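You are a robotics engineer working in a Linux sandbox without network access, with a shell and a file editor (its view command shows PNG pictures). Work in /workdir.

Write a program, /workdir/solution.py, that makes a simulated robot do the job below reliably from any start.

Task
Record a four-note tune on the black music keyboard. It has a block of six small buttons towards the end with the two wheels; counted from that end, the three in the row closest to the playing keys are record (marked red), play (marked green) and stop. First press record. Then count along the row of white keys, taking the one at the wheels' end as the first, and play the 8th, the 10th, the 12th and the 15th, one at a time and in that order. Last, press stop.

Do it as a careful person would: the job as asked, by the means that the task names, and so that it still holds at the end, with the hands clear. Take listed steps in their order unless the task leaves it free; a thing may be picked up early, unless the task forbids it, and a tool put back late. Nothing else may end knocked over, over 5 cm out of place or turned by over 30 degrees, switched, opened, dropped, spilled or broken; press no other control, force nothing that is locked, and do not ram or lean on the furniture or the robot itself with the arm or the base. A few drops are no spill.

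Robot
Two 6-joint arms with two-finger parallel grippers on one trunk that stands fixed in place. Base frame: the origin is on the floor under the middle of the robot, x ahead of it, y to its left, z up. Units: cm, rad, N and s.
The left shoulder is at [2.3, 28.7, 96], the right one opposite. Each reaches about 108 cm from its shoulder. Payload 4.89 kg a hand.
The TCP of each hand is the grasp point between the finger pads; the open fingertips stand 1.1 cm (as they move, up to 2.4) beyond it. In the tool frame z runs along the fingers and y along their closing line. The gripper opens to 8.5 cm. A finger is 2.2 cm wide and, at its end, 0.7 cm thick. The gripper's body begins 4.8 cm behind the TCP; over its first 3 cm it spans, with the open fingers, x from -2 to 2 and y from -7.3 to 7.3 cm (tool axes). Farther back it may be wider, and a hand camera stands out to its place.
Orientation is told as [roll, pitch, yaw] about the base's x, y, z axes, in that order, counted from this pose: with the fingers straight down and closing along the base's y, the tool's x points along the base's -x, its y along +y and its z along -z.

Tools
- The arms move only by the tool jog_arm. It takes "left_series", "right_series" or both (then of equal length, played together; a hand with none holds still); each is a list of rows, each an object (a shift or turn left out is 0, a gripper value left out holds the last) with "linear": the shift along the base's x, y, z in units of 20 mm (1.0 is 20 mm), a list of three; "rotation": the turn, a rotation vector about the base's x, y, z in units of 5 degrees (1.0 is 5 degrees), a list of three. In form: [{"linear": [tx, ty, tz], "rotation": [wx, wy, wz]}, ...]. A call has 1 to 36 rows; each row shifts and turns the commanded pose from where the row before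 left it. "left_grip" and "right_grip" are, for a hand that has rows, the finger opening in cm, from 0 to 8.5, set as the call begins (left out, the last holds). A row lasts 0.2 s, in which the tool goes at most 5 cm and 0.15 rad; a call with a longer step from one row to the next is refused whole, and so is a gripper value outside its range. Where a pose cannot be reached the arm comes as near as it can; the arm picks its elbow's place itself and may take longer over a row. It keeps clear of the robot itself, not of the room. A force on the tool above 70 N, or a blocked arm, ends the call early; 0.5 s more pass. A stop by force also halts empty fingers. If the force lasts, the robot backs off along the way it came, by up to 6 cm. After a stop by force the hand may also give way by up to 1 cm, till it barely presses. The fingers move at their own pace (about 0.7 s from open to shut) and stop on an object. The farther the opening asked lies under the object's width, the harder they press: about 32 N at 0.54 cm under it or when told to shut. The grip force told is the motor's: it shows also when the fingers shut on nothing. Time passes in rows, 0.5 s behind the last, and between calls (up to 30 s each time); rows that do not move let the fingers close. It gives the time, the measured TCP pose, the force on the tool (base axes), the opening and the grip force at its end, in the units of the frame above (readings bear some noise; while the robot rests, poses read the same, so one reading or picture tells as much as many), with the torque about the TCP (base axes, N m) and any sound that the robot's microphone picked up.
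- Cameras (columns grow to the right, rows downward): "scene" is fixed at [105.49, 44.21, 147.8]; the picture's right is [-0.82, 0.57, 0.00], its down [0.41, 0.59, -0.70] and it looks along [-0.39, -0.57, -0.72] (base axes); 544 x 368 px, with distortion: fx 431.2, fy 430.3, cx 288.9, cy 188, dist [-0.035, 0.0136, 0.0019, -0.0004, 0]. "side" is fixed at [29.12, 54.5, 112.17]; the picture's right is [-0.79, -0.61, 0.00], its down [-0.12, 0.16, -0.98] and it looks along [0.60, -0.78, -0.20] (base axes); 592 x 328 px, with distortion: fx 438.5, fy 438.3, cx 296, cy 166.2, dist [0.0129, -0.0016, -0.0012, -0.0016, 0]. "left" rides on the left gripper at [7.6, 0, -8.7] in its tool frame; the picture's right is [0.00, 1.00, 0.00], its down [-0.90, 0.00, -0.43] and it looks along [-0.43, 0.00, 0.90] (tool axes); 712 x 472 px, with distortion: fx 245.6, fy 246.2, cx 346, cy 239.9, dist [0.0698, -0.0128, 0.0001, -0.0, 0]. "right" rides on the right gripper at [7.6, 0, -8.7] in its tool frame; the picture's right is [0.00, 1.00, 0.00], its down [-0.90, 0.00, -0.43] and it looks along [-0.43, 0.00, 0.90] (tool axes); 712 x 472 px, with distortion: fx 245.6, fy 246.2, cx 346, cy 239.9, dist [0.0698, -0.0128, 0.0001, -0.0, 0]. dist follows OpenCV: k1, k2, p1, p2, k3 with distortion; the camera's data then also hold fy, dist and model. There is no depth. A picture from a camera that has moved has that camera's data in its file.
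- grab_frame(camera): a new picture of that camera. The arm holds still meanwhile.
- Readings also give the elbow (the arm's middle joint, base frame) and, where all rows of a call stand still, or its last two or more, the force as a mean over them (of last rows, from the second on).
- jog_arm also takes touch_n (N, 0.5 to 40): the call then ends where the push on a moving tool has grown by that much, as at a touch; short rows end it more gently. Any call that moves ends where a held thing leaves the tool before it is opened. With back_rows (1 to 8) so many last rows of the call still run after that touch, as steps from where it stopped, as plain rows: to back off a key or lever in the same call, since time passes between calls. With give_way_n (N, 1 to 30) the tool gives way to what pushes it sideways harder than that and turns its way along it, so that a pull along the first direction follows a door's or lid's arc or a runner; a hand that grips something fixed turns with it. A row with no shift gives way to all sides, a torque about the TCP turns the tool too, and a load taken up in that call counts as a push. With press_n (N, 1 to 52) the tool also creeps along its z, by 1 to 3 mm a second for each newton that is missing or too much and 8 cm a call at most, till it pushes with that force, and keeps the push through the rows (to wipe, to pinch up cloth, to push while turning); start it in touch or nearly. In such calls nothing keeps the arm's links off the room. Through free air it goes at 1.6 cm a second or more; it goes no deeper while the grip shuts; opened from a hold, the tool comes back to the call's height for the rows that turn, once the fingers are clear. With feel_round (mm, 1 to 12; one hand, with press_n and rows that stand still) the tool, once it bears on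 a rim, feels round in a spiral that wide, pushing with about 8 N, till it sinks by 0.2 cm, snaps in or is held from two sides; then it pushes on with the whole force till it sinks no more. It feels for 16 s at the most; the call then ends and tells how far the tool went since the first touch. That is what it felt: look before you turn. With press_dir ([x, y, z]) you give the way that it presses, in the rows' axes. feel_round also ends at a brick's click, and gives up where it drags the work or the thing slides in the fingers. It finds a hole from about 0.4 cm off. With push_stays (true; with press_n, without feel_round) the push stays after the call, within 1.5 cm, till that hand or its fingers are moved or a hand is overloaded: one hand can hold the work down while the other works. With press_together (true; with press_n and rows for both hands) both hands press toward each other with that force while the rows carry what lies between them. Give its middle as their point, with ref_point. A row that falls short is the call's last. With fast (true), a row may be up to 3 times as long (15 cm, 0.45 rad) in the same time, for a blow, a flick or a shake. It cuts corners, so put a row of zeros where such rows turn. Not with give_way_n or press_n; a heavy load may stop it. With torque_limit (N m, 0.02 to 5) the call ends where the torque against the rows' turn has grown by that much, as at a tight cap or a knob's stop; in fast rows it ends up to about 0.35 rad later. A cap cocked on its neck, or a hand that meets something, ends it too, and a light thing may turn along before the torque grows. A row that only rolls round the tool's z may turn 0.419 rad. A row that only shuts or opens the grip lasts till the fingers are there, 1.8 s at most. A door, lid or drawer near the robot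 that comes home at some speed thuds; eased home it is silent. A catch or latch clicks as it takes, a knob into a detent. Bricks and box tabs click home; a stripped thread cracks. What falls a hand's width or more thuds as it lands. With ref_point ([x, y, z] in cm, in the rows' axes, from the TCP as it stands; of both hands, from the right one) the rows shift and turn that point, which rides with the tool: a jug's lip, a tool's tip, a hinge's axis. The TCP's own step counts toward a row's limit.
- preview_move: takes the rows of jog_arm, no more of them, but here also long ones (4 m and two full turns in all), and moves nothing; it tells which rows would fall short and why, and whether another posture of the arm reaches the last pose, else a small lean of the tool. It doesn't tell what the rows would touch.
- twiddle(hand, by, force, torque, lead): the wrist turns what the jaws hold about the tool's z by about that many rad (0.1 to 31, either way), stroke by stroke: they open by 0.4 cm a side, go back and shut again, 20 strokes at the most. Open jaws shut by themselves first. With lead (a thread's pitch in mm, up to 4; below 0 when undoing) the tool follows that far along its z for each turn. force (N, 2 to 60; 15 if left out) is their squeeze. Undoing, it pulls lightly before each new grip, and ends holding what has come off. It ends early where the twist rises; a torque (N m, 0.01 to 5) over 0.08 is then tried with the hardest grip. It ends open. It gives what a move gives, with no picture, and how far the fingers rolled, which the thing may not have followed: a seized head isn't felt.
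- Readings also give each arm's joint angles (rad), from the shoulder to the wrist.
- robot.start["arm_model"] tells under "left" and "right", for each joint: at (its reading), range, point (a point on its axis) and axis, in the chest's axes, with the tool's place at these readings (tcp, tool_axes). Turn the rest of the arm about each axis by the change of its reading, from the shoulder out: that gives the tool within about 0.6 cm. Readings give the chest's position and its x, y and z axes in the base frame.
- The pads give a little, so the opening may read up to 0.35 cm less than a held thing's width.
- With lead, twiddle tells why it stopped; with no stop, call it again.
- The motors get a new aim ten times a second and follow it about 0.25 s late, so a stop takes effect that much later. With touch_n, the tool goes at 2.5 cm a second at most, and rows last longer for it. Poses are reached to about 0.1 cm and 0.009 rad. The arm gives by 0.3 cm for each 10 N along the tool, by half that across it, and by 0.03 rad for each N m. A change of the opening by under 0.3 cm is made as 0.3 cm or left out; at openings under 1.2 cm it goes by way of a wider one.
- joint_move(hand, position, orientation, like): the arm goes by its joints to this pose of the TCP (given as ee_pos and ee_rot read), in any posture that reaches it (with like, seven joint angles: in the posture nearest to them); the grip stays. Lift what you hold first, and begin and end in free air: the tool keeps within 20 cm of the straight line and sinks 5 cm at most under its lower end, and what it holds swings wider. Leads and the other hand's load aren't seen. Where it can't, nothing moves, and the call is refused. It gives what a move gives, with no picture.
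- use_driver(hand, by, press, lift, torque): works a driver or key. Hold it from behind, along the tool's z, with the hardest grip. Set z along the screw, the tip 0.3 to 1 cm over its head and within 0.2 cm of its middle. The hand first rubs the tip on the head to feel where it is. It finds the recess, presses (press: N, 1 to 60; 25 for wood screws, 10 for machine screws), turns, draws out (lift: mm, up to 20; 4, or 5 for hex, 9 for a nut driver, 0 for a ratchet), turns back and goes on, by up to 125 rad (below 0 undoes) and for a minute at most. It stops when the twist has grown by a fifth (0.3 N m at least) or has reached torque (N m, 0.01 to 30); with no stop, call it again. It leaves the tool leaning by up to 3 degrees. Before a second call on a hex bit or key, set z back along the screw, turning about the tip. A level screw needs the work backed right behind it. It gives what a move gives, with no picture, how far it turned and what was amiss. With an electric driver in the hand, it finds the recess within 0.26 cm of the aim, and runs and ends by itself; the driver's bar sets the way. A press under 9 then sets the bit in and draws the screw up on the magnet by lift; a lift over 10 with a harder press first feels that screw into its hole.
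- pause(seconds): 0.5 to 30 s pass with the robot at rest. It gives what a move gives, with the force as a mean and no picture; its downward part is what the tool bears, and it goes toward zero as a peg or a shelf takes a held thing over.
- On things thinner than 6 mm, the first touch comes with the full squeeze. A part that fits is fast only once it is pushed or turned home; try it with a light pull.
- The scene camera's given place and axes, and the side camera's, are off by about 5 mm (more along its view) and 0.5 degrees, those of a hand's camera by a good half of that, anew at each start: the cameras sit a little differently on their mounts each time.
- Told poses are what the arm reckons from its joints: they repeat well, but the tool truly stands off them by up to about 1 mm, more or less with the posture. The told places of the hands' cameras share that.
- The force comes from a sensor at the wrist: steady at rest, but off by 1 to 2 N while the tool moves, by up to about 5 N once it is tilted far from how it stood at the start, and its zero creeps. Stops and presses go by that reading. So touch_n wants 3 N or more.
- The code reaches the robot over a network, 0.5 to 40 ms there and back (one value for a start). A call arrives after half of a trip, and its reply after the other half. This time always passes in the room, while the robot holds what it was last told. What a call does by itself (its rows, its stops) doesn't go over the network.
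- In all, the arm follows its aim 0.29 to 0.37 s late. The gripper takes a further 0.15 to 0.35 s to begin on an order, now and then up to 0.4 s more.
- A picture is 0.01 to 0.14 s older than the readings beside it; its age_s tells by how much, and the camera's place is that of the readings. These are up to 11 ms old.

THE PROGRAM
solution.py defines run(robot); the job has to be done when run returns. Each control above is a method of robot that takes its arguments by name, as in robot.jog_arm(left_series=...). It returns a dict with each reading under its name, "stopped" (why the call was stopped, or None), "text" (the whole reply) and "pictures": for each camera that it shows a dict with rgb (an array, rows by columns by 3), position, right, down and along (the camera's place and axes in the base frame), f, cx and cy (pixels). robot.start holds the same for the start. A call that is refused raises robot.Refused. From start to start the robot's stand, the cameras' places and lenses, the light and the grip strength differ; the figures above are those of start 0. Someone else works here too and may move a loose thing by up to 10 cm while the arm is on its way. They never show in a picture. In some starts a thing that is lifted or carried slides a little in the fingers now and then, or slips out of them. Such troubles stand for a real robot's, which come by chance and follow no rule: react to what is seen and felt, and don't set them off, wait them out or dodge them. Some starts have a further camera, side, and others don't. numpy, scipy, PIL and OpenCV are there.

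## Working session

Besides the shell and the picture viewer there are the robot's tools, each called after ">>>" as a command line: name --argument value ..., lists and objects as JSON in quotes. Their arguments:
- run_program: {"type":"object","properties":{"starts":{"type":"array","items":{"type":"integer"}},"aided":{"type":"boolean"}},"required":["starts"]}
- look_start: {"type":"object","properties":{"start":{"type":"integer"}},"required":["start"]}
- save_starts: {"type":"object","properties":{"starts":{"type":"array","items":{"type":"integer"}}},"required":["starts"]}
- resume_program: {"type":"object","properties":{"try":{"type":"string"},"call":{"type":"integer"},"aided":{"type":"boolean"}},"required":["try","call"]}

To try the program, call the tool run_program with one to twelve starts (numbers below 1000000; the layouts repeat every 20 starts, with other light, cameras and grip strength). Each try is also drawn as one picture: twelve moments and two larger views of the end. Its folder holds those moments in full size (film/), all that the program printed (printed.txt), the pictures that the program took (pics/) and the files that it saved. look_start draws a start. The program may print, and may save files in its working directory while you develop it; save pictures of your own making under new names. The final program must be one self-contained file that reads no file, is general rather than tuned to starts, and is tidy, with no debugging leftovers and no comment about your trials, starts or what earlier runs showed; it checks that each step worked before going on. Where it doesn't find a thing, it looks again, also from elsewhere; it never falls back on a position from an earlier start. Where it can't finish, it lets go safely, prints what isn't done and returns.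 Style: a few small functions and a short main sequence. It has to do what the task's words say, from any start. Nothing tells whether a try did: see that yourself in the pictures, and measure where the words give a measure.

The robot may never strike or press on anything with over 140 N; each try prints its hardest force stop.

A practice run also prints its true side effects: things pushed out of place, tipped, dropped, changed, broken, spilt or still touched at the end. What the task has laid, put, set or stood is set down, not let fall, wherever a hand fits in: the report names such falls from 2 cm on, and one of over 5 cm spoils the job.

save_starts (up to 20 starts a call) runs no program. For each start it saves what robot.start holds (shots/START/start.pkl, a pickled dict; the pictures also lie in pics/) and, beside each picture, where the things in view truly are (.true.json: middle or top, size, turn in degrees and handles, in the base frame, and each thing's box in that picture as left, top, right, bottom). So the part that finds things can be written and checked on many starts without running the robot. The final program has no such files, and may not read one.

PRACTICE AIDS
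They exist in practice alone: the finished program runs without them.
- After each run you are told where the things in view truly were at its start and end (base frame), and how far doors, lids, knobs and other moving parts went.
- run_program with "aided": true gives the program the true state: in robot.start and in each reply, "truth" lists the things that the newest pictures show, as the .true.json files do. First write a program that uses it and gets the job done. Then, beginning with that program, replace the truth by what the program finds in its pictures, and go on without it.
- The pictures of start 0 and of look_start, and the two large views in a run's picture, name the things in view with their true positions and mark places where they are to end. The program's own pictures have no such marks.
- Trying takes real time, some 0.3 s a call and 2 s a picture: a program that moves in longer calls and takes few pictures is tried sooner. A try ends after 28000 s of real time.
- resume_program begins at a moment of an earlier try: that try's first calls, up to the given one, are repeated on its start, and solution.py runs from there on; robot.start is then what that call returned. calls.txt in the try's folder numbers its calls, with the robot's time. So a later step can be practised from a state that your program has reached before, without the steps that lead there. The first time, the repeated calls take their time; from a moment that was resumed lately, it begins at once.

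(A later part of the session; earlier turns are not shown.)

View /workdir/w/a.png

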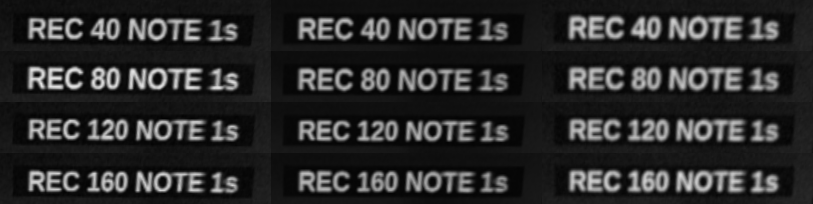

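>>> run_program --starts '[101,102,103,104,105,106,107,108,109,110,111,112]'

```text
start 101: the program ran to its end; ended at 87 s after 63 calls; force stops 0; side effects: none; picture: runs/011_start101/film.png
truly, at the start (base frame, cm): keyboard record button middle [95.7, 19.4, 81.2], slid to -0.0 (shut 0.0, open 0.2); C3 piano key middle [82.0, 8.1, 79.2], turned to -0.0 degrees (shut 0.0, open 3.0); E3 piano key middle [81.9, 3.0, 79.2], turned to -0.0 degrees (shut 0.0, open 3.0); G3 piano key middle [81.6, -1.5, 79.2], turned to -0.0 degrees (shut 0.0, open 3.0); C4 piano key middle [81.5, -8.4, 79.2], turned to -0.0 degrees (shut 0.0, open 3.0); keyboard stop button middle [95.5, 11.4, 81.2], slid to -0.0 (shut 0.0, open 0.2); control key middle [62.4, 21.4, 75.6], slid to -0.0 (shut 0.0, open 0.1); fn key middle [62.3, 19.3, 75.6], slid to -0.0 (shut 0.0, open 0.1); alt key middle [62.3, 17.2, 75.6], slid to -0.0 (shut 0.0, open 0.1); menu mouse button middle [68.7, -15.0, 76.4], slid to -0.0 (shut 0.0, open 0.1); scroll wheel middle [68.3, -13.7, 76.6], turned to -0.0 degrees (shut 0.0, open 360.0); computer mouse middle [65.4, -13.8, 76.3], turned -89.0 degrees; shift key middle [64.1, 20.4, 75.7], slid to -0.0 (shut 0.0, open 0.1); chequered mouse pad middle [68.4, -17.8, 75.1], turned -91.0 degrees; letter z key middle [64.1, 17.4, 75.7], slid to -0.0 (shut 0.0, open 0.1); main mouse button middle [68.7, -12.4, 76.3], slid to -0.0 (shut 0.0, open 0.1)
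truly, at the end (base frame, cm): keyboard record button middle [95.7, 19.4, 81.2], slid to -0.0 (shut 0.0, open 0.2); C3 piano key middle [82.0, 8.1, 79.2], turned to -0.0 degrees (shut 0.0, open 3.0); E3 piano key middle [81.9, 3.0, 79.2], turned to -0.0 degrees (shut 0.0, open 3.0); G3 piano key middle [81.6, -1.5, 79.2], turned to -0.0 degrees (shut 0.0, open 3.0); C4 piano key middle [81.5, -8.4, 79.2], turned to -0.0 degrees (shut 0.0, open 3.0); keyboard stop button middle [95.5, 11.4, 81.2], slid to -0.0 (shut 0.0, open 0.2); function nine key middle [70.9, 4.1, 76.1], slid to -0.0 (shut 0.0, open 0.1); function eight key middle [71.0, 5.9, 76.1], slid to -0.0 (shut 0.0, open 0.1); function ten key middle [70.9, 2.2, 76.1], slid to -0.0 (shut 0.0, open 0.1); nine key middle [69.1, 4.6, 76.0], slid to -0.0 (shut 0.0, open 0.1); eight key middle [69.2, 6.5, 76.0], slid to -0.0 (shut 0.0, open 0.1); zero key middle [69.1, 2.7, 76.0], slid to -0.0 (shut 0.0, open 0.1); function seven key middle [71.0, 7.8, 76.1], slid to -0.0 (shut 0.0, open 0.1); function eleven key middle [70.8, 0.3, 76.1], slid to -0.0 (shut 0.0, open 0.1); letter i key middle [67.4, 5.6, 75.9], slid to -0.0 (shut 0.0, open 0.1); letter o key middle [67.3, 3.7, 75.9], slid to -0.0 (shut 0.0, open 0.1)
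truly, parts that move: keyboard record button slides from 0 (shut) to 2 (open) mm: -0 at the start, -0 to 1.5 on the way, -0 at the end; C3 piano key turns from 0 (shut) to 3 (open) degrees: -0 at the start, -0 to 2.8 on the way, -0 at the end; E3 piano key turns from 0 (shut) to 3 (open) degrees: -0 at the start, -0 to 2.8 on the way, -0 at the end; G3 piano key turns from 0 (shut) to 3 (open) degrees: -0 at the start, -0 to 2.8 on the way, -0 at the end; C4 piano key turns from 0 (shut) to 3 (open) degrees: -0 at the start, -0 to 2.8 on the way, -0 at the end; keyboard stop button slides from 0 (shut) to 2 (open) mm: -0 at the start, -0 to 1.4 on the way, -0 at the end; control key slides from 0 (shut) to 1 (open) mm: -0 at the start, -0 to -0 on the way, -0 at the end; fn key slides from 0 (shut) to 1 (open) mm: -0 at the start, -0 to -0 on the way, -0 at the end
The tune is recorded.

start 102: the program ran to its end; ended at 88 s after 63 calls; force stops 0; side effects: none; picture: runs/011_start102/film.png
truly, at the start (base frame, cm): keyboard record button middle [95.7, 14.4, 81.2], slid to -0.0 (shut 0.0, open 0.2); C3 piano key middle [82.0, 3.1, 79.2], turned to -0.0 degrees (shut 0.0, open 3.0); E3 piano key middle [81.9, -2.0, 79.2], turned to -0.0 degrees (shut 0.0, open 3.0); G3 piano key middle [81.6, -6.5, 79.2], turned to -0.0 degrees (shut 0.0, open 3.0); C4 piano key middle [81.5, -13.4, 79.2], turned to -0.0 degrees (shut 0.0, open 3.0); keyboard stop button middle [95.5, 6.4, 81.2], slid to -0.0 (shut 0.0, open 0.2); travel mug lid middle [76.9, 43.4, 100.5], turned -90.0 degrees; travel mug middle [75.3, 45.0, 86.0], turned -90.0 degrees; control key middle [62.4, 16.4, 75.6], slid to -0.0 (shut 0.0, open 0.1); caps key middle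 [65.9, 15.8, 75.8], slid to -0.0 (shut 0.0, open 0.1); shift key middle [64.1, 15.4, 75.7], slid to -0.0 (shut 0.0, open 0.1); tab key middle [67.7, 16.0, 75.9], slid to -0.0 (shut 0.0, open 0.1); accent key middle [69.6, 16.5, 76.0], slid to -0.0 (shut 0.0, open 0.1); fn key middle [62.3, 14.3, 75.6], slid to -0.0 (shut 0.0, open 0.1); escape key middle [71.3, 16.2, 76.1], slid to -0.0 (shut 0.0, open 0.1); one key middle [69.5, 14.6, 76.0], slid to -0.0 (shut 0.0, open 0.1)
truly, at the end (base frame, cm): keyboard record button middle [95.7, 14.4, 81.2], slid to -0.0 (shut 0.0, open 0.2); C3 piano key middle [82.0, 3.1, 79.2], turned to -0.0 degrees (shut 0.0, open 3.0); E3 piano key middle [81.9, -2.0, 79.2], turned to -0.0 degrees (shut 0.0, open 3.0); G3 piano key middle [81.6, -6.5, 79.2], turned to -0.0 degrees (shut 0.0, open 3.0); C4 piano key middle [81.5, -13.4, 79.2], turned to -0.0 degrees (shut 0.0, open 3.0); keyboard stop button middle [95.5, 6.4, 81.2], slid to -0.0 (shut 0.0, open 0.2); function nine key middle [70.9, -0.9, 76.1], slid to -0.0 (shut 0.0, open 0.1); function eight key middle [71.0, 0.9, 76.1], slid to -0.0 (shut 0.0, open 0.1); nine key middle [69.1, -0.4, 76.0], slid to -0.0 (shut 0.0, open 0.1); function ten key middle [70.9, -2.8, 76.1], slid to -0.0 (shut 0.0, open 0.1); eight key middle [69.2, 1.5, 76.0], slid to -0.0 (shut 0.0, open 0.1); function seven key middle [71.0, 2.8, 76.1], slid to -0.0 (shut 0.0, open 0.1); zero key middle [69.1, -2.3, 76.0], slid to -0.0 (shut 0.0, open 0.1); seven key middle [69.2, 3.3, 76.0], slid to -0.0 (shut 0.0, open 0.1); letter i key middle [67.4, 0.6, 75.9], slid to -0.0 (shut 0.0, open 0.1); function eleven key middle [70.8, -4.7, 76.1], slid to -0.0 (shut 0.0, open 0.1)
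truly, parts that move: keyboard record button slides from 0 (shut) to 2 (open) mm: -0 at the start, -0 to 1.2 on the way, -0 at the end; C3 piano key turns from 0 (shut) to 3 (open) degrees: -0 at the start, -0 to 2.8 on the way, -0 at the end; E3 piano key turns from 0 (shut) to 3 (open) degrees: -0 at the start, -0 to 2.8 on the way, -0 at the end; G3 piano key turns from 0 (shut) to 3 (open) degrees: -0 at the start, -0 to 2.8 on the way, -0 at the end; C4 piano key turns from 0 (shut) to 3 (open) degrees: -0 at the start, -0 to 2.8 on the way, -0 at the end; keyboard stop button slides from 0 (shut) to 2 (open) mm: -0 at the start, -0 to 1.5 on the way, -0 at the end; control key slides from 0 (shut) to 1 (open) mm: -0 at the start, -0 to -0 on the way, -0 at the end; caps key slides from 0 (shut) to 1 (open) mm: -0 at the start, -0 to -0 on the way, -0 at the end
The tune is recorded.

start 103: the program ran to its end; ended at 88 s after 63 calls; force stops 0; side effects: none; picture: runs/011_start103/film.png
truly, at the start (base frame, cm): keyboard record button middle [100.7, 9.4, 81.2], slid to -0.0 (shut 0.0, open 0.2); C3 piano key middle [87.0, -1.9, 79.2], turned to -0.0 degrees (shut 0.0, open 3.0); E3 piano key middle [86.9, -7.1, 79.2], turned to -0.0 degrees (shut 0.0, open 3.0); G3 piano key middle [86.6, -11.5, 79.2], turned to -0.0 degrees (shut 0.0, open 3.0); C4 piano key middle [86.5, -18.4, 79.2], turned to -0.0 degrees (shut 0.0, open 3.0); keyboard stop button middle [100.5, 1.4, 81.2], slid to -0.0 (shut 0.0, open 0.2); travel mug lid middle [81.9, 38.4, 100.5], turned -90.0 degrees; travel mug middle [80.3, 40.0, 86.0], turned -90.0 degrees; control key middle [67.4, 11.4, 75.6], slid to -0.0 (shut 0.0, open 0.1); shift key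 middle [69.1, 10.4, 75.7], slid to -0.0 (shut 0.0, open 0.1); fn key middle [67.3, 9.3, 75.6], slid to -0.0 (shut 0.0, open 0.1); caps key middle [70.9, 10.8, 75.8], slid to -0.0 (shut 0.0, open 0.1); computer mouse middle [70.4, -23.8, 76.3], turned -89.0 degrees; tab key middle [72.7, 11.0, 75.9], slid to -0.0 (shut 0.0, open 0.1); right arrow key middle [66.7, -13.7, 75.6], slid to -0.0 (shut 0.0, open 0.1); alt key middle [67.3, 7.2, 75.6], slid to -0.0 (shut 0.0, open 0.1)
truly, at the end (base frame, cm): keyboard record button middle [100.7, 9.4, 81.2], slid to -0.0 (shut 0.0, open 0.2); C3 piano key middle [87.0, -1.9, 79.2], turned to -0.0 degrees (shut 0.0, open 3.0); E3 piano key middle [86.9, -7.1, 79.2], turned to -0.0 degrees (shut 0.0, open 3.0); G3 piano key middle [86.6, -11.5, 79.2], turned to -0.0 degrees (shut 0.0, open 3.0); C4 piano key middle [86.5, -18.4, 79.2], turned to -0.0 degrees (shut 0.0, open 3.0); keyboard stop button middle [100.5, 1.4, 81.2], slid to -0.0 (shut 0.0, open 0.2); function nine key middle [75.9, -5.9, 76.1], slid to -0.0 (shut 0.0, open 0.1); function eight key middle [76.0, -4.1, 76.1], slid to -0.0 (shut 0.0, open 0.1); function ten key middle [75.9, -7.8, 76.1], slid to -0.0 (shut 0.0, open 0.1); nine key middle [74.1, -5.4, 76.0], slid to -0.0 (shut 0.0, open 0.1); eight key middle [74.2, -3.5, 76.0], slid to -0.0 (shut 0.0, open 0.1); zero key middle [74.1, -7.3, 76.0], slid to -0.0 (shut 0.0, open 0.1); function seven key middle [76.0, -2.2, 76.1], slid to -0.0 (shut 0.0, open 0.1); function eleven key middle [75.8, -9.7, 76.1], slid to -0.0 (shut 0.0, open 0.1); letter i key middle [72.4, -4.4, 75.9], slid to -0.0 (shut 0.0, open 0.1); letter o key middle [72.3, -6.3, 75.9], slid to -0.0 (shut 0.0, open 0.1)
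truly, parts that move: keyboard record button slides from 0 (shut) to 2 (open) mm: -0 at the start, -0 to 1.5 on the way, -0 at the end; C3 piano key turns from 0 (shut) to 3 (open) degrees: -0 at the start, -0 to 2.8 on the way, -0 at the end; E3 piano key turns from 0 (shut) to 3 (open) degrees: -0 at the start, -0 to 2.8 on the way, -0 at the end; G3 piano key turns from 0 (shut) to 3 (open) degrees: -0 at the start, -0 to 2.8 on the way, -0 at the end; C4 piano key turns from 0 (shut) to 3 (open) degrees: -0 at the start, -0 to 2.8 on the way, -0 at the end; keyboard stop button slides from 0 (shut) to 2 (open) mm: -0 at the start, -0 to 1.3 on the way, -0 at the end; control key slides from 0 (shut) to 1 (open) mm: -0 at the start, -0 to -0 on the way, -0 at the end; shift key slides from 0 (shut) to 1 (open) mm: -0 at the start, -0 to -0 on the way, -0 at the end
The tune is recorded.

start 104: the program ran to its end; ended at 85 s after 63 calls; force stops 0; side effects: none; picture: runs/011_start104/film.png
truly, at the start (base frame, cm): keyboard record button middle [95.7, 19.4, 81.2], slid to -0.0 (shut 0.0, open 0.2); C3 piano key middle [82.0, 8.1, 79.2], turned to -0.0 degrees (shut 0.0, open 3.0); E3 piano key middle [81.9, 3.0, 79.2], turned to -0.0 degrees (shut 0.0, open 3.0); G3 piano key middle [81.6, -1.5, 79.2], turned to -0.0 degrees (shut 0.0, open 3.0); C4 piano key middle [81.5, -8.4, 79.2], turned to -0.0 degrees (shut 0.0, open 3.0); keyboard stop button middle [95.5, 11.4, 81.2], slid to -0.0 (shut 0.0, open 0.2); travel mug lid middle [76.9, 48.4, 100.5], turned -90.0 degrees; travel mug middle [75.3, 50.0, 86.0], turned -90.0 degrees; computer mouse middle [65.4, -13.8, 76.3], turned -89.0 degrees; scroll wheel middle [68.3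, -13.7, 76.6], turned to -0.0 degrees (shut 0.0, open 360.0); menu mouse button middle [68.7, -15.0, 76.4], slid to -0.0 (shut 0.0, open 0.1); main mouse button middle [68.7, -12.4, 76.3], slid to -0.0 (shut 0.0, open 0.1); control key middle [62.4, 21.4, 75.6], slid to -0.0 (shut 0.0, open 0.1); right arrow key middle [61.7, -3.7, 75.6], slid to -0.0 (shut 0.0, open 0.1); caps key middle [65.9, 20.8, 75.8], slid to -0.0 (shut 0.0, open 0.1); tab key middle [67.7, 21.0, 75.9], slid to -0.0 (shut 0.0, open 0.1)
truly, at the end (base frame, cm): keyboard record button middle [95.7, 19.4, 81.2], slid to -0.0 (shut 0.0, open 0.2); C3 piano key middle [82.0, 8.1, 79.2], turned to -0.0 degrees (shut 0.0, open 3.0); E3 piano key middle [81.9, 3.0, 79.2], turned to -0.0 degrees (shut 0.0, open 3.0); G3 piano key middle [81.6, -1.5, 79.2], turned to -0.0 degrees (shut 0.0, open 3.0); C4 piano key middle [81.5, -8.4, 79.2], turned to -0.0 degrees (shut 0.0, open 3.0); keyboard stop button middle [95.5, 11.4, 81.2], slid to -0.0 (shut 0.0, open 0.2); function nine key middle [70.9, 4.1, 76.1], slid to -0.0 (shut 0.0, open 0.1); function eight key middle [71.0, 5.9, 76.1], slid to -0.0 (shut 0.0, open 0.1); function ten key middle [70.9, 2.2, 76.1], slid to -0.0 (shut 0.0, open 0.1); nine key middle [69.1, 4.6, 76.0], slid to -0.0 (shut 0.0, open 0.1); eight key middle [69.2, 6.5, 76.0], slid to -0.0 (shut 0.0, open 0.1); function seven key middle [71.0, 7.8, 76.1], slid to -0.0 (shut 0.0, open 0.1); zero key middle [69.1, 2.7, 76.0], slid to -0.0 (shut 0.0, open 0.1); function eleven key middle [70.8, 0.3, 76.1], slid to -0.0 (shut 0.0, open 0.1); seven key middle [69.2, 8.3, 76.0], slid to -0.0 (shut 0.0, open 0.1); letter i key middle [67.4, 5.6, 75.9], slid to -0.0 (shut 0.0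, open 0.1)
truly, parts that move: keyboard record button slides from 0 (shut) to 2 (open) mm: -0 at the start, -0 to 1.4 on the way, -0 at the end; C3 piano key turns from 0 (shut) to 3 (open) degrees: -0 at the start, -0 to 2.8 on the way, -0 at the end; E3 piano key turns from 0 (shut) to 3 (open) degrees: -0 at the start, -0 to 2.8 on the way, -0 at the end; G3 piano key turns from 0 (shut) to 3 (open) degrees: -0 at the start, -0 to 2.8 on the way, -0 at the end; C4 piano key turns from 0 (shut) to 3 (open) degrees: -0 at the start, -0 to 2.8 on the way, -0 at the end; keyboard stop button slides from 0 (shut) to 2 (open) mm: -0 at the start, -0 to 1.3 on the way, -0 at the end; scroll wheel turns from 0 (shut) to 360 (open) degrees: -0 at the start, -0 to -0 on the way, -0 at the end; menu mouse button slides from 0 (shut) to 1 (open) mm: -0 at the start, -0 to -0 on the way, -0 at the end
The tune is recorded.

start 105: the program ran to its end; ended at 86 s after 63 calls; force stops 0; side effects: none; picture: runs/011_start105/film.png
truly, at the start (base frame, cm): keyboard record button middle [95.7, 14.4, 81.2], slid to -0.0 (shut 0.0, open 0.2); C3 piano key middle [82.0, 3.1, 79.2], turned to -0.0 degrees (shut 0.0, open 3.0); E3 piano key middle [81.9, -2.0, 79.2], turned to -0.0 degrees (shut 0.0, open 3.0); G3 piano key middle [81.6, -6.5, 79.2], turned to -0.0 degrees (shut 0.0, open 3.0); C4 piano key middle [81.5, -13.4, 79.2], turned to -0.0 degrees (shut 0.0, open 3.0); keyboard stop button middle [95.5, 6.4, 81.2], slid to -0.0 (shut 0.0, open 0.2); scroll wheel middle [68.3, -18.7, 76.6], turned to -0.0 degrees (shut 0.0, open 360.0); travel mug lid middle [76.9, 43.4, 100.5], turned -90.0 degrees; menu mouse button middle [68.7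, -20.0, 76.4], slid to -0.0 (shut 0.0, open 0.1); computer mouse middle [65.4, -18.8, 76.3], turned -89.0 degrees; main mouse button middle [68.7, -17.4, 76.3], slid to -0.0 (shut 0.0, open 0.1); chequered mouse pad middle [68.4, -22.8, 75.1], turned -91.0 degrees; F4 piano key middle [81.2, -20.4, 79.2], turned to -0.0 degrees (shut 0.0, open 3.0); G4 piano key middle [81.1, -22.9, 79.2], turned to -0.0 degrees (shut 0.0, open 3.0); E4 piano key middle [81.4, -18.5, 79.2], turned to -0.0 degrees (shut 0.0, open 3.0); A4 piano key middle [81.0, -25.4, 79.2], turned to -0.0 degrees (shut 0.0, open 3.0)
truly, at the end (base frame, cm): keyboard record button middle [95.7, 14.4, 81.2], slid to -0.0 (shut 0.0, open 0.2); C3 piano key middle [82.0, 3.1, 79.2], turned to -0.0 degrees (shut 0.0, open 3.0); E3 piano key middle [81.9, -2.0, 79.2], turned to -0.0 degrees (shut 0.0, open 3.0); G3 piano key middle [81.6, -6.5, 79.2], turned to -0.0 degrees (shut 0.0, open 3.0); C4 piano key middle [81.5, -13.4, 79.2], turned to -0.0 degrees (shut 0.0, open 3.0); keyboard stop button middle [95.5, 6.4, 81.2], slid to -0.0 (shut 0.0, open 0.2); function nine key middle [70.9, -0.9, 76.1], slid to -0.0 (shut 0.0, open 0.1); function eight key middle [71.0, 0.9, 76.1], slid to -0.0 (shut 0.0, open 0.1); function ten key middle [70.9, -2.8, 76.1], slid to -0.0 (shut 0.0, open 0.1); nine key middle [69.1, -0.4, 76.0], slid to -0.0 (shut 0.0, open 0.1); zero key middle [69.1, -2.3, 76.0], slid to -0.0 (shut 0.0, open 0.1); eight key middle [69.2, 1.5, 76.0], slid to -0.0 (shut 0.0, open 0.1); function seven key middle [71.0, 2.8, 76.1], slid to -0.0 (shut 0.0, open 0.1); function eleven key middle [70.8, -4.7, 76.1], slid to -0.0 (shut 0.0, open 0.1); minus key middle [69.0, -4.2, 76.0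], slid to -0.0 (shut 0.0, open 0.1); letter o key middle [67.3, -1.3, 75.9], slid to -0.0 (shut 0.0, open 0.1)
truly, parts that move: keyboard record button slides from 0 (shut) to 2 (open) mm: -0 at the start, -0 to 1.5 on the way, -0 at the end; C3 piano key turns from 0 (shut) to 3 (open) degrees: -0 at the start, -0 to 2.8 on the way, -0 at the end; E3 piano key turns from 0 (shut) to 3 (open) degrees: -0 at the start, -0 to 2.8 on the way, -0 at the end; G3 piano key turns from 0 (shut) to 3 (open) degrees: -0 at the start, -0 to 2.8 on the way, -0 at the end; C4 piano key turns from 0 (shut) to 3 (open) degrees: -0 at the start, -0 to 2.8 on the way, -0 at the end; keyboard stop button slides from 0 (shut) to 2 (open) mm: -0 at the start, -0 to 1.5 on the way, -0 at the end; scroll wheel turns from 0 (shut) to 360 (open) degrees: -0 at the start, -0 to -0 on the way, -0 at the end; menu mouse button slides from 0 (shut) to 1 (open) mm: -0 at the start, -0 to -0 on the way, -0 at the end
The tune is recorded.

start 106: the program ran to its end; ended at 87 s after 63 calls; force stops 0; side effects: none; picture: runs/011_start106/film.png
truly, at the start (base frame, cm): keyboard record button middle [100.7, 9.4, 81.2], slid to -0.0 (shut 0.0, open 0.2); C3 piano key middle [87.0, -1.9, 79.2], turned to -0.0 degrees (shut 0.0, open 3.0); E3 piano key middle [86.9, -7.1, 79.2], turned to -0.0 degrees (shut 0.0, open 3.0); G3 piano key middle [86.6, -11.5, 79.2], turned to -0.0 degrees (shut 0.0, open 3.0); C4 piano key middle [86.5, -18.4, 79.2], turned to -0.0 degrees (shut 0.0, open 3.0); keyboard stop button middle [100.5, 1.4, 81.2], slid to -0.0 (shut 0.0, open 0.2); computer mouse middle [70.4, -23.8, 76.3], turned -89.0 degrees; end of the coiled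 cable middle [59.6, -43.3, 75.6], turned -79.0 degrees; menu mouse button middle [73.7, -25.0, 76.4], slid to -0.0 (shut 0.0, open 0.1); main mouse button middle [73.7, -22.4, 76.3], slid to -0.0 (shut 0.0, open 0.1); chequered mouse pad middle [73.4, -27.8, 75.1], turned -91.0 degrees; control key middle [67.4, 11.4, 75.6], slid to -0.0 (shut 0.0, open 0.1); right arrow key middle [66.7, -13.7, 75.6], slid to -0.0 (shut 0.0, open 0.1); fn key middle [67.3, 9.3, 75.6], slid to -0.0 (shut 0.0, open 0.1); shift key middle [69.1, 10.4, 75.7], slid to -0.0 (shut 0.0, open 0.1); down arrow key middle [66.8, -11.8, 75.6], slid to -0.0 (shut 0.0, open 0.1)
truly, at the end (base frame, cm): keyboard record button middle [100.7, 9.4, 81.2], slid to -0.0 (shut 0.0, open 0.2); C3 piano key middle [87.0, -1.9, 79.2], turned to -0.0 degrees (shut 0.0, open 3.0); E3 piano key middle [86.9, -7.1, 79.2], turned to -0.0 degrees (shut 0.0, open 3.0); G3 piano key middle [86.6, -11.5, 79.2], turned to -0.0 degrees (shut 0.0, open 3.0); C4 piano key middle [86.5, -18.4, 79.2], turned to -0.0 degrees (shut 0.0, open 3.0); keyboard stop button middle [100.5, 1.4, 81.2], slid to -0.0 (shut 0.0, open 0.2); function nine key middle [75.9, -5.9, 76.1], slid to -0.0 (shut 0.0, open 0.1); function eight key middle [76.0, -4.1, 76.1], slid to -0.0 (shut 0.0, open 0.1); function ten key middle [75.9, -7.8, 76.1], slid to -0.0 (shut 0.0, open 0.1); nine key middle [74.1, -5.4, 76.0], slid to -0.0 (shut 0.0, open 0.1); eight key middle [74.2, -3.5, 76.0], slid to -0.0 (shut 0.0, open 0.1); zero key middle [74.1, -7.3, 76.0], slid to -0.0 (shut 0.0, open 0.1); function seven key middle [76.0, -2.2, 76.1], slid to -0.0 (shut 0.0, open 0.1); function eleven key middle [75.8, -9.7, 76.1], slid to -0.0 (shut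 0.0, open 0.1); seven key middle [74.2, -1.7, 76.0], slid to -0.0 (shut 0.0, open 0.1); letter i key middle [72.4, -4.4, 75.9], slid to -0.0 (shut 0.0, open 0.1)
truly, parts that move: keyboard record button slides from 0 (shut) to 2 (open) mm: -0 at the start, -0 to 1.5 on the way, -0 at the end; C3 piano key turns from 0 (shut) to 3 (open) degrees: -0 at the start, -0 to 2.8 on the way, -0 at the end; E3 piano key turns from 0 (shut) to 3 (open) degrees: -0 at the start, -0 to 2.8 on the way, -0 at the end; G3 piano key turns from 0 (shut) to 3 (open) degrees: -0 at the start, -0 to 2.8 on the way, -0 at the end; C4 piano key turns from 0 (shut) to 3 (open) degrees: -0 at the start, -0 to 2.8 on the way, -0 at the end; keyboard stop button slides from 0 (shut) to 2 (open) mm: -0 at the start, -0 to 1.5 on the way, -0 at the end; menu mouse button slides from 0 (shut) to 1 (open) mm: -0 at the start, -0 to -0 on the way, -0 at the end; main mouse button slides from 0 (shut) to 1 (open) mm: -0 at the start, -0 to -0 on the way, -0 at the end
The tune is recorded.

start 107: the program ran to its end; ended at 87 s after 63 calls; force stops 0; side effects: none; picture: runs/011_start107/film.png
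truly, at the start (base frame, cm): keyboard record button middle [95.7, 19.4, 81.2], slid to -0.0 (shut 0.0, open 0.2); C3 piano key middle [82.0, 8.1, 79.2], turned to -0.0 degrees (shut 0.0, open 3.0); E3 piano key middle [81.9, 3.0, 79.2], turned to -0.0 degrees (shut 0.0, open 3.0); G3 piano key middle [81.6, -1.5, 79.2], turned to -0.0 degrees (shut 0.0, open 3.0); C4 piano key middle [81.5, -8.4, 79.2], turned to -0.0 degrees (shut 0.0, open 3.0); keyboard stop button middle [95.5, 11.4, 81.2], slid to -0.0 (shut 0.0, open 0.2); travel mug lid middle [76.9, 48.4, 100.5], turned -90.0 degrees; menu mouse button middle [68.7, -15.0, 76.4], slid to -0.0 (shut 0.0, open 0.1); scroll wheel middle [68.3, -13.7, 76.6], turned to -0.0 degrees (shut 0.0, open 360.0); computer mouse middle [65.4, -13.8, 76.3], turned -89.0 degrees; chequered mouse pad middle [68.4, -17.8, 75.1], turned -91.0 degrees; main mouse button middle [68.7, -12.4, 76.3], slid to -0.0 (shut 0.0, open 0.1); B4 piano key middle [81.0, -22.9, 79.2], turned to -0.0 degrees (shut 0.0, open 3.0); C5 piano key middle [81.1, -24.8, 79.2], turned to -0.0 degrees (shut 0.0, open 3.0); end of the coiled cable middle [54.6, -33.3, 75.6], turned -79.0 degrees; D5 piano key middle [81.0, -27.4, 79.2], turned to -0.0 degrees (shut 0.0, open 3.0)
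truly, at the end (base frame, cm): keyboard record button middle [95.7, 19.4, 81.2], slid to -0.0 (shut 0.0, open 0.2); C3 piano key middle [82.0, 8.1, 79.2], turned to -0.0 degrees (shut 0.0, open 3.0); E3 piano key middle [81.9, 3.0, 79.2], turned to -0.0 degrees (shut 0.0, open 3.0); G3 piano key middle [81.6, -1.5, 79.2], turned to -0.0 degrees (shut 0.0, open 3.0); C4 piano key middle [81.5, -8.4, 79.2], turned to -0.0 degrees (shut 0.0, open 3.0); keyboard stop button middle [95.5, 11.4, 81.2], slid to -0.0 (shut 0.0, open 0.2); function nine key middle [70.9, 4.1, 76.1], slid to -0.0 (shut 0.0, open 0.1); function eight key middle [71.0, 5.9, 76.1], slid to -0.0 (shut 0.0, open 0.1); function ten key middle [70.9, 2.2, 76.1], slid to -0.0 (shut 0.0, open 0.1); nine key middle [69.1, 4.6, 76.0], slid to -0.0 (shut 0.0, open 0.1); eight key middle [69.2, 6.5, 76.0], slid to -0.0 (shut 0.0, open 0.1); function seven key middle [71.0, 7.8, 76.1], slid to -0.0 (shut 0.0, open 0.1); zero key middle [69.1, 2.7, 76.0], slid to -0.0 (shut 0.0, open 0.1); function eleven key middle [70.8, 0.3, 76.1], slid to -0.0 (shut 0.0, open 0.1); seven key middle [69.2, 8.3, 76.0], slid to -0.0 (shut 0.0, open 0.1); letter i key middle [67.4, 5.6, 75.9], slid to -0.0 (shut 0.0, open 0.1)
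truly, parts that move: keyboard record button slides from 0 (shut) to 2 (open) mm: -0 at the start, -0 to 1.4 on the way, -0 at the end; C3 piano key turns from 0 (shut) to 3 (open) degrees: -0 at the start, -0 to 2.8 on the way, -0 at the end; E3 piano key turns from 0 (shut) to 3 (open) degrees: -0 at the start, -0 to 2.8 on the way, -0 at the end; G3 piano key turns from 0 (shut) to 3 (open) degrees: -0 at the start, -0 to 2.8 on the way, -0 at the end; C4 piano key turns from 0 (shut) to 3 (open) degrees: -0 at the start, -0 to 2.8 on the way, -0 at the end; keyboard stop button slides from 0 (shut) to 2 (open) mm: -0 at the start, -0 to 1.4 on the way, -0 at the end; menu mouse button slides from 0 (shut) to 1 (open) mm: -0 at the start, -0 to -0 on the way, -0 at the end; scroll wheel turns from 0 (shut) to 360 (open) degrees: -0 at the start, -0 to -0 on the way, -0 at the end
The tune is recorded.

start 108: the program ran to its end; ended at 86 s after 63 calls; force stops 0; side effects: none; picture: runs/011_start108/film.png
truly, at the start (base frame, cm): keyboard record button middle [95.7, 14.4, 81.2], slid to -0.0 (shut 0.0, open 0.2); C3 piano key middle [82.0, 3.1, 79.2], turned to -0.0 degrees (shut 0.0, open 3.0); E3 piano key middle [81.9, -2.0, 79.2], turned to -0.0 degrees (shut 0.0, open 3.0); G3 piano key middle [81.6, -6.5, 79.2], turned to -0.0 degrees (shut 0.0, open 3.0); C4 piano key middle [81.5, -13.4, 79.2], turned to -0.0 degrees (shut 0.0, open 3.0); keyboard stop button middle [95.5, 6.4, 81.2], slid to -0.0 (shut 0.0, open 0.2); menu mouse button middle [68.7, -20.0, 76.4], slid to -0.0 (shut 0.0, open 0.1); computer mouse middle [65.4, -18.8, 76.3], turned -89.0 degrees; control key middle [62.4, 16.4, 75.6], slid to -0.0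 (shut 0.0, open 0.1); fn key middle [62.3, 14.3, 75.6], slid to -0.0 (shut 0.0, open 0.1); chequered mouse pad middle [68.4, -22.8, 75.1], turned -91.0 degrees; alt key middle [62.3, 12.2, 75.6], slid to -0.0 (shut 0.0, open 0.1); B4 piano key middle [81.0, -27.9, 79.2], turned to -0.0 degrees (shut 0.0, open 3.0); C5 piano key middle [81.1, -29.8, 79.2], turned to -0.0 degrees (shut 0.0, open 3.0); main mouse button middle [68.7, -17.4, 76.3], slid to -0.0 (shut 0.0, open 0.1); shift key middle [64.1, 15.4, 75.7], slid to -0.0 (shut 0.0, open 0.1)
truly, at the end (base frame, cm): keyboard record button middle [95.7, 14.4, 81.2], slid to -0.0 (shut 0.0, open 0.2); C3 piano key middle [82.0, 3.1, 79.2], turned to -0.0 degrees (shut 0.0, open 3.0); E3 piano key middle [81.9, -2.0, 79.2], turned to -0.0 degrees (shut 0.0, open 3.0); G3 piano key middle [81.6, -6.5, 79.2], turned to -0.0 degrees (shut 0.0, open 3.0); C4 piano key middle [81.5, -13.4, 79.2], turned to -0.0 degrees (shut 0.0, open 3.0); keyboard stop button middle [95.5, 6.4, 81.2], slid to -0.0 (shut 0.0, open 0.2); function nine key middle [70.9, -0.9, 76.1], slid to -0.0 (shut 0.0, open 0.1); function eight key middle [71.0, 0.9, 76.1], slid to -0.0 (shut 0.0, open 0.1); function ten key middle [70.9, -2.8, 76.1], slid to -0.0 (shut 0.0, open 0.1); nine key middle [69.1, -0.4, 76.0], slid to -0.0 (shut 0.0, open 0.1); eight key middle [69.2, 1.5, 76.0], slid to -0.0 (shut 0.0, open 0.1); function seven key middle [71.0, 2.8, 76.1], slid to -0.0 (shut 0.0, open 0.1); zero key middle [69.1, -2.3, 76.0], slid to -0.0 (shut 0.0, open 0.1); function eleven key middle [70.8, -4.7, 76.1], slid to -0.0 (shut 0.0, open 0.1); seven key middle [69.2, 3.3, 76.0], slid to -0.0 (shut 0.0, open 0.1); letter i key middle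 [67.4, 0.6, 75.9], slid to -0.0 (shut 0.0, open 0.1)
truly, parts that move: keyboard record button slides from 0 (shut) to 2 (open) mm: -0 at the start, -0 to 1.5 on the way, -0 at the end; C3 piano key turns from 0 (shut) to 3 (open) degrees: -0 at the start, -0 to 2.8 on the way, -0 at the end; E3 piano key turns from 0 (shut) to 3 (open) degrees: -0 at the start, -0 to 2.8 on the way, -0 at the end; G3 piano key turns from 0 (shut) to 3 (open) degrees: -0 at the start, -0 to 2.8 on the way, -0 at the end; C4 piano key turns from 0 (shut) to 3 (open) degrees: -0 at the start, -0 to 2.8 on the way, -0 at the end; keyboard stop button slides from 0 (shut) to 2 (open) mm: -0 at the start, -0 to 1.5 on the way, -0 at the end; menu mouse button slides from 0 (shut) to 1 (open) mm: -0 at the start, -0 to -0 on the way, -0 at the end; control key slides from 0 (shut) to 1 (open) mm: -0 at the start, -0 to -0 on the way, -0 at the end
The tune is recorded.

start 109: the program ran to its end; ended at 87 s after 63 calls; force stops 0; side effects: none; picture: runs/011_start109/film.png
truly, at the start (base frame, cm): keyboard record button middle [100.7, 9.4, 81.2], slid to -0.0 (shut 0.0, open 0.2); C3 piano key middle [87.0, -1.9, 79.2], turned to -0.0 degrees (shut 0.0, open 3.0); E3 piano key middle [86.9, -7.1, 79.2], turned to -0.0 degrees (shut 0.0, open 3.0); G3 piano key middle [86.6, -11.5, 79.2], turned to -0.0 degrees (shut 0.0, open 3.0); C4 piano key middle [86.5, -18.4, 79.2], turned to -0.0 degrees (shut 0.0, open 3.0); keyboard stop button middle [100.5, 1.4, 81.2], slid to -0.0 (shut 0.0, open 0.2); travel mug lid middle [81.9, 38.4, 100.5], turned -90.0 degrees; travel mug middle [80.3, 40.0, 86.0], turned -90.0 degrees; control key middle [67.4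, 11.4, 75.6], slid to -0.0 (shut 0.0, open 0.1); shift key middle [69.1, 10.4, 75.7], slid to -0.0 (shut 0.0, open 0.1); caps key middle [70.9, 10.8, 75.8], slid to -0.0 (shut 0.0, open 0.1); fn key middle [67.3, 9.3, 75.6], slid to -0.0 (shut 0.0, open 0.1); tab key middle [72.7, 11.0, 75.9], slid to -0.0 (shut 0.0, open 0.1); accent key middle [74.6, 11.5, 76.0], slid to -0.0 (shut 0.0, open 0.1); computer mouse middle [70.4, -23.8, 76.3], turned -89.0 degrees; menu mouse button middle [73.7, -25.0, 76.4], slid to -0.0 (shut 0.0, open 0.1)
truly, at the end (base frame, cm): keyboard record button middle [100.7, 9.4, 81.2], slid to -0.0 (shut 0.0, open 0.2); C3 piano key middle [87.0, -1.9, 79.2], turned to -0.0 degrees (shut 0.0, open 3.0); E3 piano key middle [86.9, -7.1, 79.2], turned to -0.0 degrees (shut 0.0, open 3.0); G3 piano key middle [86.6, -11.5, 79.2], turned to -0.0 degrees (shut 0.0, open 3.0); C4 piano key middle [86.5, -18.4, 79.2], turned to -0.0 degrees (shut 0.0, open 3.0); keyboard stop button middle [100.5, 1.4, 81.2], slid to -0.0 (shut 0.0, open 0.2); function nine key middle [75.9, -5.9, 76.1], slid to -0.0 (shut 0.0, open 0.1); function eight key middle [76.0, -4.1, 76.1], slid to -0.0 (shut 0.0, open 0.1); function ten key middle [75.9, -7.8, 76.1], slid to -0.0 (shut 0.0, open 0.1); nine key middle [74.1, -5.4, 76.0], slid to -0.0 (shut 0.0, open 0.1); eight key middle [74.2, -3.5, 76.0], slid to -0.0 (shut 0.0, open 0.1); function seven key middle [76.0, -2.2, 76.1], slid to -0.0 (shut 0.0, open 0.1); zero key middle [74.1, -7.3, 76.0], slid to -0.0 (shut 0.0, open 0.1); function eleven key middle [75.8, -9.7, 76.1], slid to -0.0 (shut 0.0, open 0.1); seven key middle [74.2, -1.7, 76.0], slid to -0.0 (shut 0.0, open 0.1); letter i key middle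 [72.4, -4.4, 75.9], slid to -0.0 (shut 0.0, open 0.1)
truly, parts that move: keyboard record button slides from 0 (shut) to 2 (open) mm: -0 at the start, -0 to 1.4 on the way, -0 at the end; C3 piano key turns from 0 (shut) to 3 (open) degrees: -0 at the start, -0 to 2.8 on the way, -0 at the end; E3 piano key turns from 0 (shut) to 3 (open) degrees: -0 at the start, -0 to 2.8 on the way, -0 at the end; G3 piano key turns from 0 (shut) to 3 (open) degrees: -0 at the start, -0 to 2.8 on the way, -0 at the end; C4 piano key turns from 0 (shut) to 3 (open) degrees: -0 at the start, -0 to 2.8 on the way, -0 at the end; keyboard stop button slides from 0 (shut) to 2 (open) mm: -0 at the start, -0 to 1.5 on the way, -0 at the end; control key slides from 0 (shut) to 1 (open) mm: -0 at the start, -0 to -0 on the way, -0 at the end; shift key slides from 0 (shut) to 1 (open) mm: -0 at the start, -0 to -0 on the way, -0 at the end
The tune is recorded.

start 110: the program ran to its end; ended at 85 s after 63 calls; force stops 0; side effects: none; picture: runs/011_start110/film.png
truly, at the start (base frame, cm): keyboard record button middle [95.7, 19.4, 81.2], slid to -0.0 (shut 0.0, open 0.2); C3 piano key middle [82.0, 8.1, 79.2], turned to -0.0 degrees (shut 0.0, open 3.0); E3 piano key middle [81.9, 3.0, 79.2], turned to -0.0 degrees (shut 0.0, open 3.0); G3 piano key middle [81.6, -1.5, 79.2], turned to -0.0 degrees (shut 0.0, open 3.0); C4 piano key middle [81.5, -8.4, 79.2], turned to -0.0 degrees (shut 0.0, open 3.0); keyboard stop button middle [95.5, 11.4, 81.2], slid to -0.0 (shut 0.0, open 0.2); computer mouse middle [65.4, -13.8, 76.3], turned -89.0 degrees; right arrow key middle [61.7, -3.7, 75.6], slid to -0.0 (shut 0.0, open 0.1); menu mouse button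 middle [68.7, -15.0, 76.4], slid to -0.0 (shut 0.0, open 0.1); main mouse button middle [68.7, -12.4, 76.3], slid to -0.0 (shut 0.0, open 0.1); down arrow key middle [61.8, -1.8, 75.6], slid to -0.0 (shut 0.0, open 0.1); second shift key middle [63.6, -2.5, 75.7], slid to -0.0 (shut 0.0, open 0.1); chequered mouse pad middle [68.4, -17.8, 75.1], turned -91.0 degrees; enter key middle [65.4, -3.1, 75.8], slid to -0.0 (shut 0.0, open 0.1); backslash key middle [67.1, -3.8, 75.9], slid to -0.0 (shut 0.0, open 0.1); up arrow key middle [61.8, 0.1, 75.6], slid to -0.0 (shut 0.0, open 0.1)
truly, at the end (base frame, cm): keyboard record button middle [95.7, 19.4, 81.2], slid to -0.0 (shut 0.0, open 0.2); C3 piano key middle [82.0, 8.1, 79.2], turned to -0.0 degrees (shut 0.0, open 3.0); E3 piano key middle [81.9, 3.0, 79.2], turned to -0.0 degrees (shut 0.0, open 3.0); G3 piano key middle [81.6, -1.5, 79.2], turned to -0.0 degrees (shut 0.0, open 3.0); C4 piano key middle [81.5, -8.4, 79.2], turned to -0.0 degrees (shut 0.0, open 3.0); keyboard stop button middle [95.5, 11.4, 81.2], slid to -0.0 (shut 0.0, open 0.2); function nine key middle [70.9, 4.1, 76.1], slid to -0.0 (shut 0.0, open 0.1); function eight key middle [71.0, 5.9, 76.1], slid to -0.0 (shut 0.0, open 0.1); function ten key middle [70.9, 2.2, 76.1], slid to -0.0 (shut 0.0, open 0.1); nine key middle [69.1, 4.6, 76.0], slid to -0.0 (shut 0.0, open 0.1); eight key middle [69.2, 6.5, 76.0], slid to -0.0 (shut 0.0, open 0.1); function seven key middle [71.0, 7.8, 76.1], slid to -0.0 (shut 0.0, open 0.1); zero key middle [69.1, 2.7, 76.0], slid to -0.0 (shut 0.0, open 0.1); function eleven key middle [70.8, 0.3, 76.1], slid to -0.0 (shut 0.0, open 0.1); seven key middle [69.2, 8.3, 76.0], slid to -0.0 (shut 0.0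, open 0.1); letter i key middle [67.4, 5.6, 75.9], slid to -0.0 (shut 0.0, open 0.1)
truly, parts that move: keyboard record button slides from 0 (shut) to 2 (open) mm: -0 at the start, -0 to 1.5 on the way, -0 at the end; C3 piano key turns from 0 (shut) to 3 (open) degrees: -0 at the start, -0 to 2.8 on the way, -0 at the end; E3 piano key turns from 0 (shut) to 3 (open) degrees: -0 at the start, -0 to 2.8 on the way, -0 at the end; G3 piano key turns from 0 (shut) to 3 (open) degrees: -0 at the start, -0 to 2.8 on the way, -0 at the end; C4 piano key turns from 0 (shut) to 3 (open) degrees: -0 at the start, -0 to 2.8 on the way, -0 at the end; keyboard stop button slides from 0 (shut) to 2 (open) mm: -0 at the start, -0 to 1.5 on the way, -0 at the end; right arrow key slides from 0 (shut) to 1 (open) mm: -0 at the start, -0 to -0 on the way, -0 at the end; menu mouse button slides from 0 (shut) to 1 (open) mm: -0 at the start, -0 to -0 on the way, -0 at the end
The tune is recorded.

start 111: the program ran to its end; ended at 89 s after 63 calls; force stops 0; side effects: none; picture: runs/011_start111/film.png
truly, at the start (base frame, cm): keyboard record button middle [95.7, 14.4, 81.2], slid to -0.0 (shut 0.0, open 0.2); C3 piano key middle [82.0, 3.1, 79.2], turned to -0.0 degrees (shut 0.0, open 3.0); E3 piano key middle [81.9, -2.0, 79.2], turned to -0.0 degrees (shut 0.0, open 3.0); G3 piano key middle [81.6, -6.5, 79.2], turned to -0.0 degrees (shut 0.0, open 3.0); C4 piano key middle [81.5, -13.4, 79.2], turned to -0.0 degrees (shut 0.0, open 3.0); keyboard stop button middle [95.5, 6.4, 81.2], slid to -0.0 (shut 0.0, open 0.2); computer mouse middle [65.4, -18.8, 76.3], turned -89.0 degrees; end of the coiled cable middle [54.6, -38.3, 75.6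], turned -79.0 degrees; menu mouse button middle [68.7, -20.0, 76.4], slid to -0.0 (shut 0.0, open 0.1); main mouse button middle [68.7, -17.4, 76.3], slid to -0.0 (shut 0.0, open 0.1); chequered mouse pad middle [68.4, -22.8, 75.1], turned -91.0 degrees; right arrow key middle [61.7, -8.7, 75.6], slid to -0.0 (shut 0.0, open 0.1); travel mug lid middle [76.9, 43.4, 100.5], turned -90.0 degrees; second shift key middle [63.6, -7.5, 75.7], slid to -0.0 (shut 0.0, open 0.1); down arrow key middle [61.8, -6.8, 75.6], slid to -0.0 (shut 0.0, open 0.1); enter key middle [65.4, -8.1, 75.8], slid to -0.0 (shut 0.0, open 0.1)
truly, at the end (base frame, cm): keyboard record button middle [95.7, 14.4, 81.2], slid to -0.0 (shut 0.0, open 0.2); C3 piano key middle [82.0, 3.1, 79.2], turned to -0.0 degrees (shut 0.0, open 3.0); E3 piano key middle [81.9, -2.0, 79.2], turned to -0.0 degrees (shut 0.0, open 3.0); G3 piano key middle [81.6, -6.5, 79.2], turned to -0.0 degrees (shut 0.0, open 3.0); C4 piano key middle [81.5, -13.4, 79.2], turned to -0.0 degrees (shut 0.0, open 3.0); keyboard stop button middle [95.5, 6.4, 81.2], slid to -0.0 (shut 0.0, open 0.2); function nine key middle [70.9, -0.9, 76.1], slid to -0.0 (shut 0.0, open 0.1); function eight key middle [71.0, 0.9, 76.1], slid to -0.0 (shut 0.0, open 0.1); function ten key middle [70.9, -2.8, 76.1], slid to -0.0 (shut 0.0, open 0.1); nine key middle [69.1, -0.4, 76.0], slid to -0.0 (shut 0.0, open 0.1); zero key middle [69.1, -2.3, 76.0], slid to -0.0 (shut 0.0, open 0.1); eight key middle [69.2, 1.5, 76.0], slid to -0.0 (shut 0.0, open 0.1); function seven key middle [71.0, 2.8, 76.1], slid to -0.0 (shut 0.0, open 0.1); function eleven key middle [70.8, -4.7, 76.1], slid to -0.0 (shut 0.0, open 0.1); minus key middle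 [69.0, -4.2, 76.0], slid to -0.0 (shut 0.0, open 0.1); letter o key middle [67.3, -1.3, 75.9], slid to -0.0 (shut 0.0, open 0.1)
truly, parts that move: keyboard record button slides from 0 (shut) to 2 (open) mm: -0 at the start, -0 to 1.5 on the way, -0 at the end; C3 piano key turns from 0 (shut) to 3 (open) degrees: -0 at the start, -0 to 2.8 on the way, -0 at the end; E3 piano key turns from 0 (shut) to 3 (open) degrees: -0 at the start, -0 to 2.8 on the way, -0 at the end; G3 piano key turns from 0 (shut) to 3 (open) degrees: -0 at the start, -0 to 2.8 on the way, -0 at the end; C4 piano key turns from 0 (shut) to 3 (open) degrees: -0 at the start, -0 to 2.8 on the way, -0 at the end; keyboard stop button slides from 0 (shut) to 2 (open) mm: -0 at the start, -0 to 1.5 on the way, -0 at the end; menu mouse button slides from 0 (shut) to 1 (open) mm: -0 at the start, -0 to -0 on the way, -0 at the end; main mouse button slides from 0 (shut) to 1 (open) mm: -0 at the start, -0 to -0 on the way, -0 at the end
The tune is recorded.

start 112: the program ran to its end; ended at 89 s after 63 calls; force stops 0; side effects: none; picture: runs/011_start112/film.png
truly, at the start (base frame, cm): keyboard record button middle [100.7, 9.4, 81.2], slid to -0.0 (shut 0.0, open 0.2); C3 piano key middle [87.0, -1.9, 79.2], turned to -0.0 degrees (shut 0.0, open 3.0); E3 piano key middle [86.9, -7.1, 79.2], turned to -0.0 degrees (shut 0.0, open 3.0); G3 piano key middle [86.6, -11.5, 79.2], turned to -0.0 degrees (shut 0.0, open 3.0); C4 piano key middle [86.5, -18.4, 79.2], turned to -0.0 degrees (shut 0.0, open 3.0); keyboard stop button middle [100.5, 1.4, 81.2], slid to -0.0 (shut 0.0, open 0.2); computer mouse middle [70.4, -23.8, 76.3], turned -89.0 degrees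; end of the coiled cable middle [59.6, -43.3, 75.6], turned -79.0 degrees; menu mouse button middle [73.7, -25.0, 76.4], slid to -0.0 (shut 0.0, open 0.1); right arrow key middle [66.7, -13.7, 75.6], slid to -0.0 (shut 0.0, open 0.1); main mouse button middle [73.7, -22.4, 76.3], slid to -0.0 (shut 0.0, open 0.1); chequered mouse pad middle [73.4, -27.8, 75.1], turned -91.0 degrees; down arrow key middle [66.8, -11.8, 75.6], slid to -0.0 (shut 0.0, open 0.1); second shift key middle [68.6, -12.6, 75.7], slid to -0.0 (shut 0.0, open 0.1); control key middle [67.4, 11.4, 75.6], slid to -0.0 (shut 0.0, open 0.1); enter key middle [70.4, -13.1, 75.8], slid to -0.0 (shut 0.0, open 0.1)
truly, at the end (base frame, cm): keyboard record button middle [100.7, 9.4, 81.2], slid to -0.0 (shut 0.0, open 0.2); C3 piano key middle [87.0, -1.9, 79.2], turned to -0.0 degrees (shut 0.0, open 3.0); E3 piano key middle [86.9, -7.1, 79.2], turned to -0.0 degrees (shut 0.0, open 3.0); G3 piano key middle [86.6, -11.5, 79.2], turned to -0.0 degrees (shut 0.0, open 3.0); C4 piano key middle [86.5, -18.4, 79.2], turned to -0.0 degrees (shut 0.0, open 3.0); keyboard stop button middle [100.5, 1.4, 81.2], slid to -0.0 (shut 0.0, open 0.2); function nine key middle [75.9, -5.9, 76.1], slid to -0.0 (shut 0.0, open 0.1); function eight key middle [76.0, -4.1, 76.1], slid to -0.0 (shut 0.0, open 0.1); function ten key middle [75.9, -7.8, 76.1], slid to -0.0 (shut 0.0, open 0.1); nine key middle [74.1, -5.4, 76.0], slid to -0.0 (shut 0.0, open 0.1); zero key middle [74.1, -7.3, 76.0], slid to -0.0 (shut 0.0, open 0.1); eight key middle [74.2, -3.5, 76.0], slid to -0.0 (shut 0.0, open 0.1); function seven key middle [76.0, -2.2, 76.1], slid to -0.0 (shut 0.0, open 0.1); function eleven key middle [75.8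, -9.7, 76.1], slid to -0.0 (shut 0.0, open 0.1); minus key middle [74.0, -9.2, 76.0], slid to -0.0 (shut 0.0, open 0.1); letter o key middle [72.3, -6.3, 75.9], slid to -0.0 (shut 0.0, open 0.1)
truly, parts that move: keyboard record button slides from 0 (shut) to 2 (open) mm: -0 at the start, -0 to 1.5 on the way, -0 at the end; C3 piano key turns from 0 (shut) to 3 (open) degrees: -0 at the start, -0 to 2.7 on the way, -0 at the end; E3 piano key turns from 0 (shut) to 3 (open) degrees: -0 at the start, -0 to 2.8 on the way, -0 at the end; G3 piano key turns from 0 (shut) to 3 (open) degrees: -0 at the start, -0 to 2.8 on the way, -0 at the end; C4 piano key turns from 0 (shut) to 3 (open) degrees: -0 at the start, -0 to 2.8 on the way, -0 at the end; keyboard stop button slides from 0 (shut) to 2 (open) mm: -0 at the start, -0 to 1.5 on the way, -0 at the end; menu mouse button slides from 0 (shut) to 1 (open) mm: -0 at the start, -0 to -0 on the way, -0 at the end; right arrow key slides from 0 (shut) to 1 (open) mm: -0 at the start, -0 to -0 on the way, -0 at the end
The tune is recorded.
```

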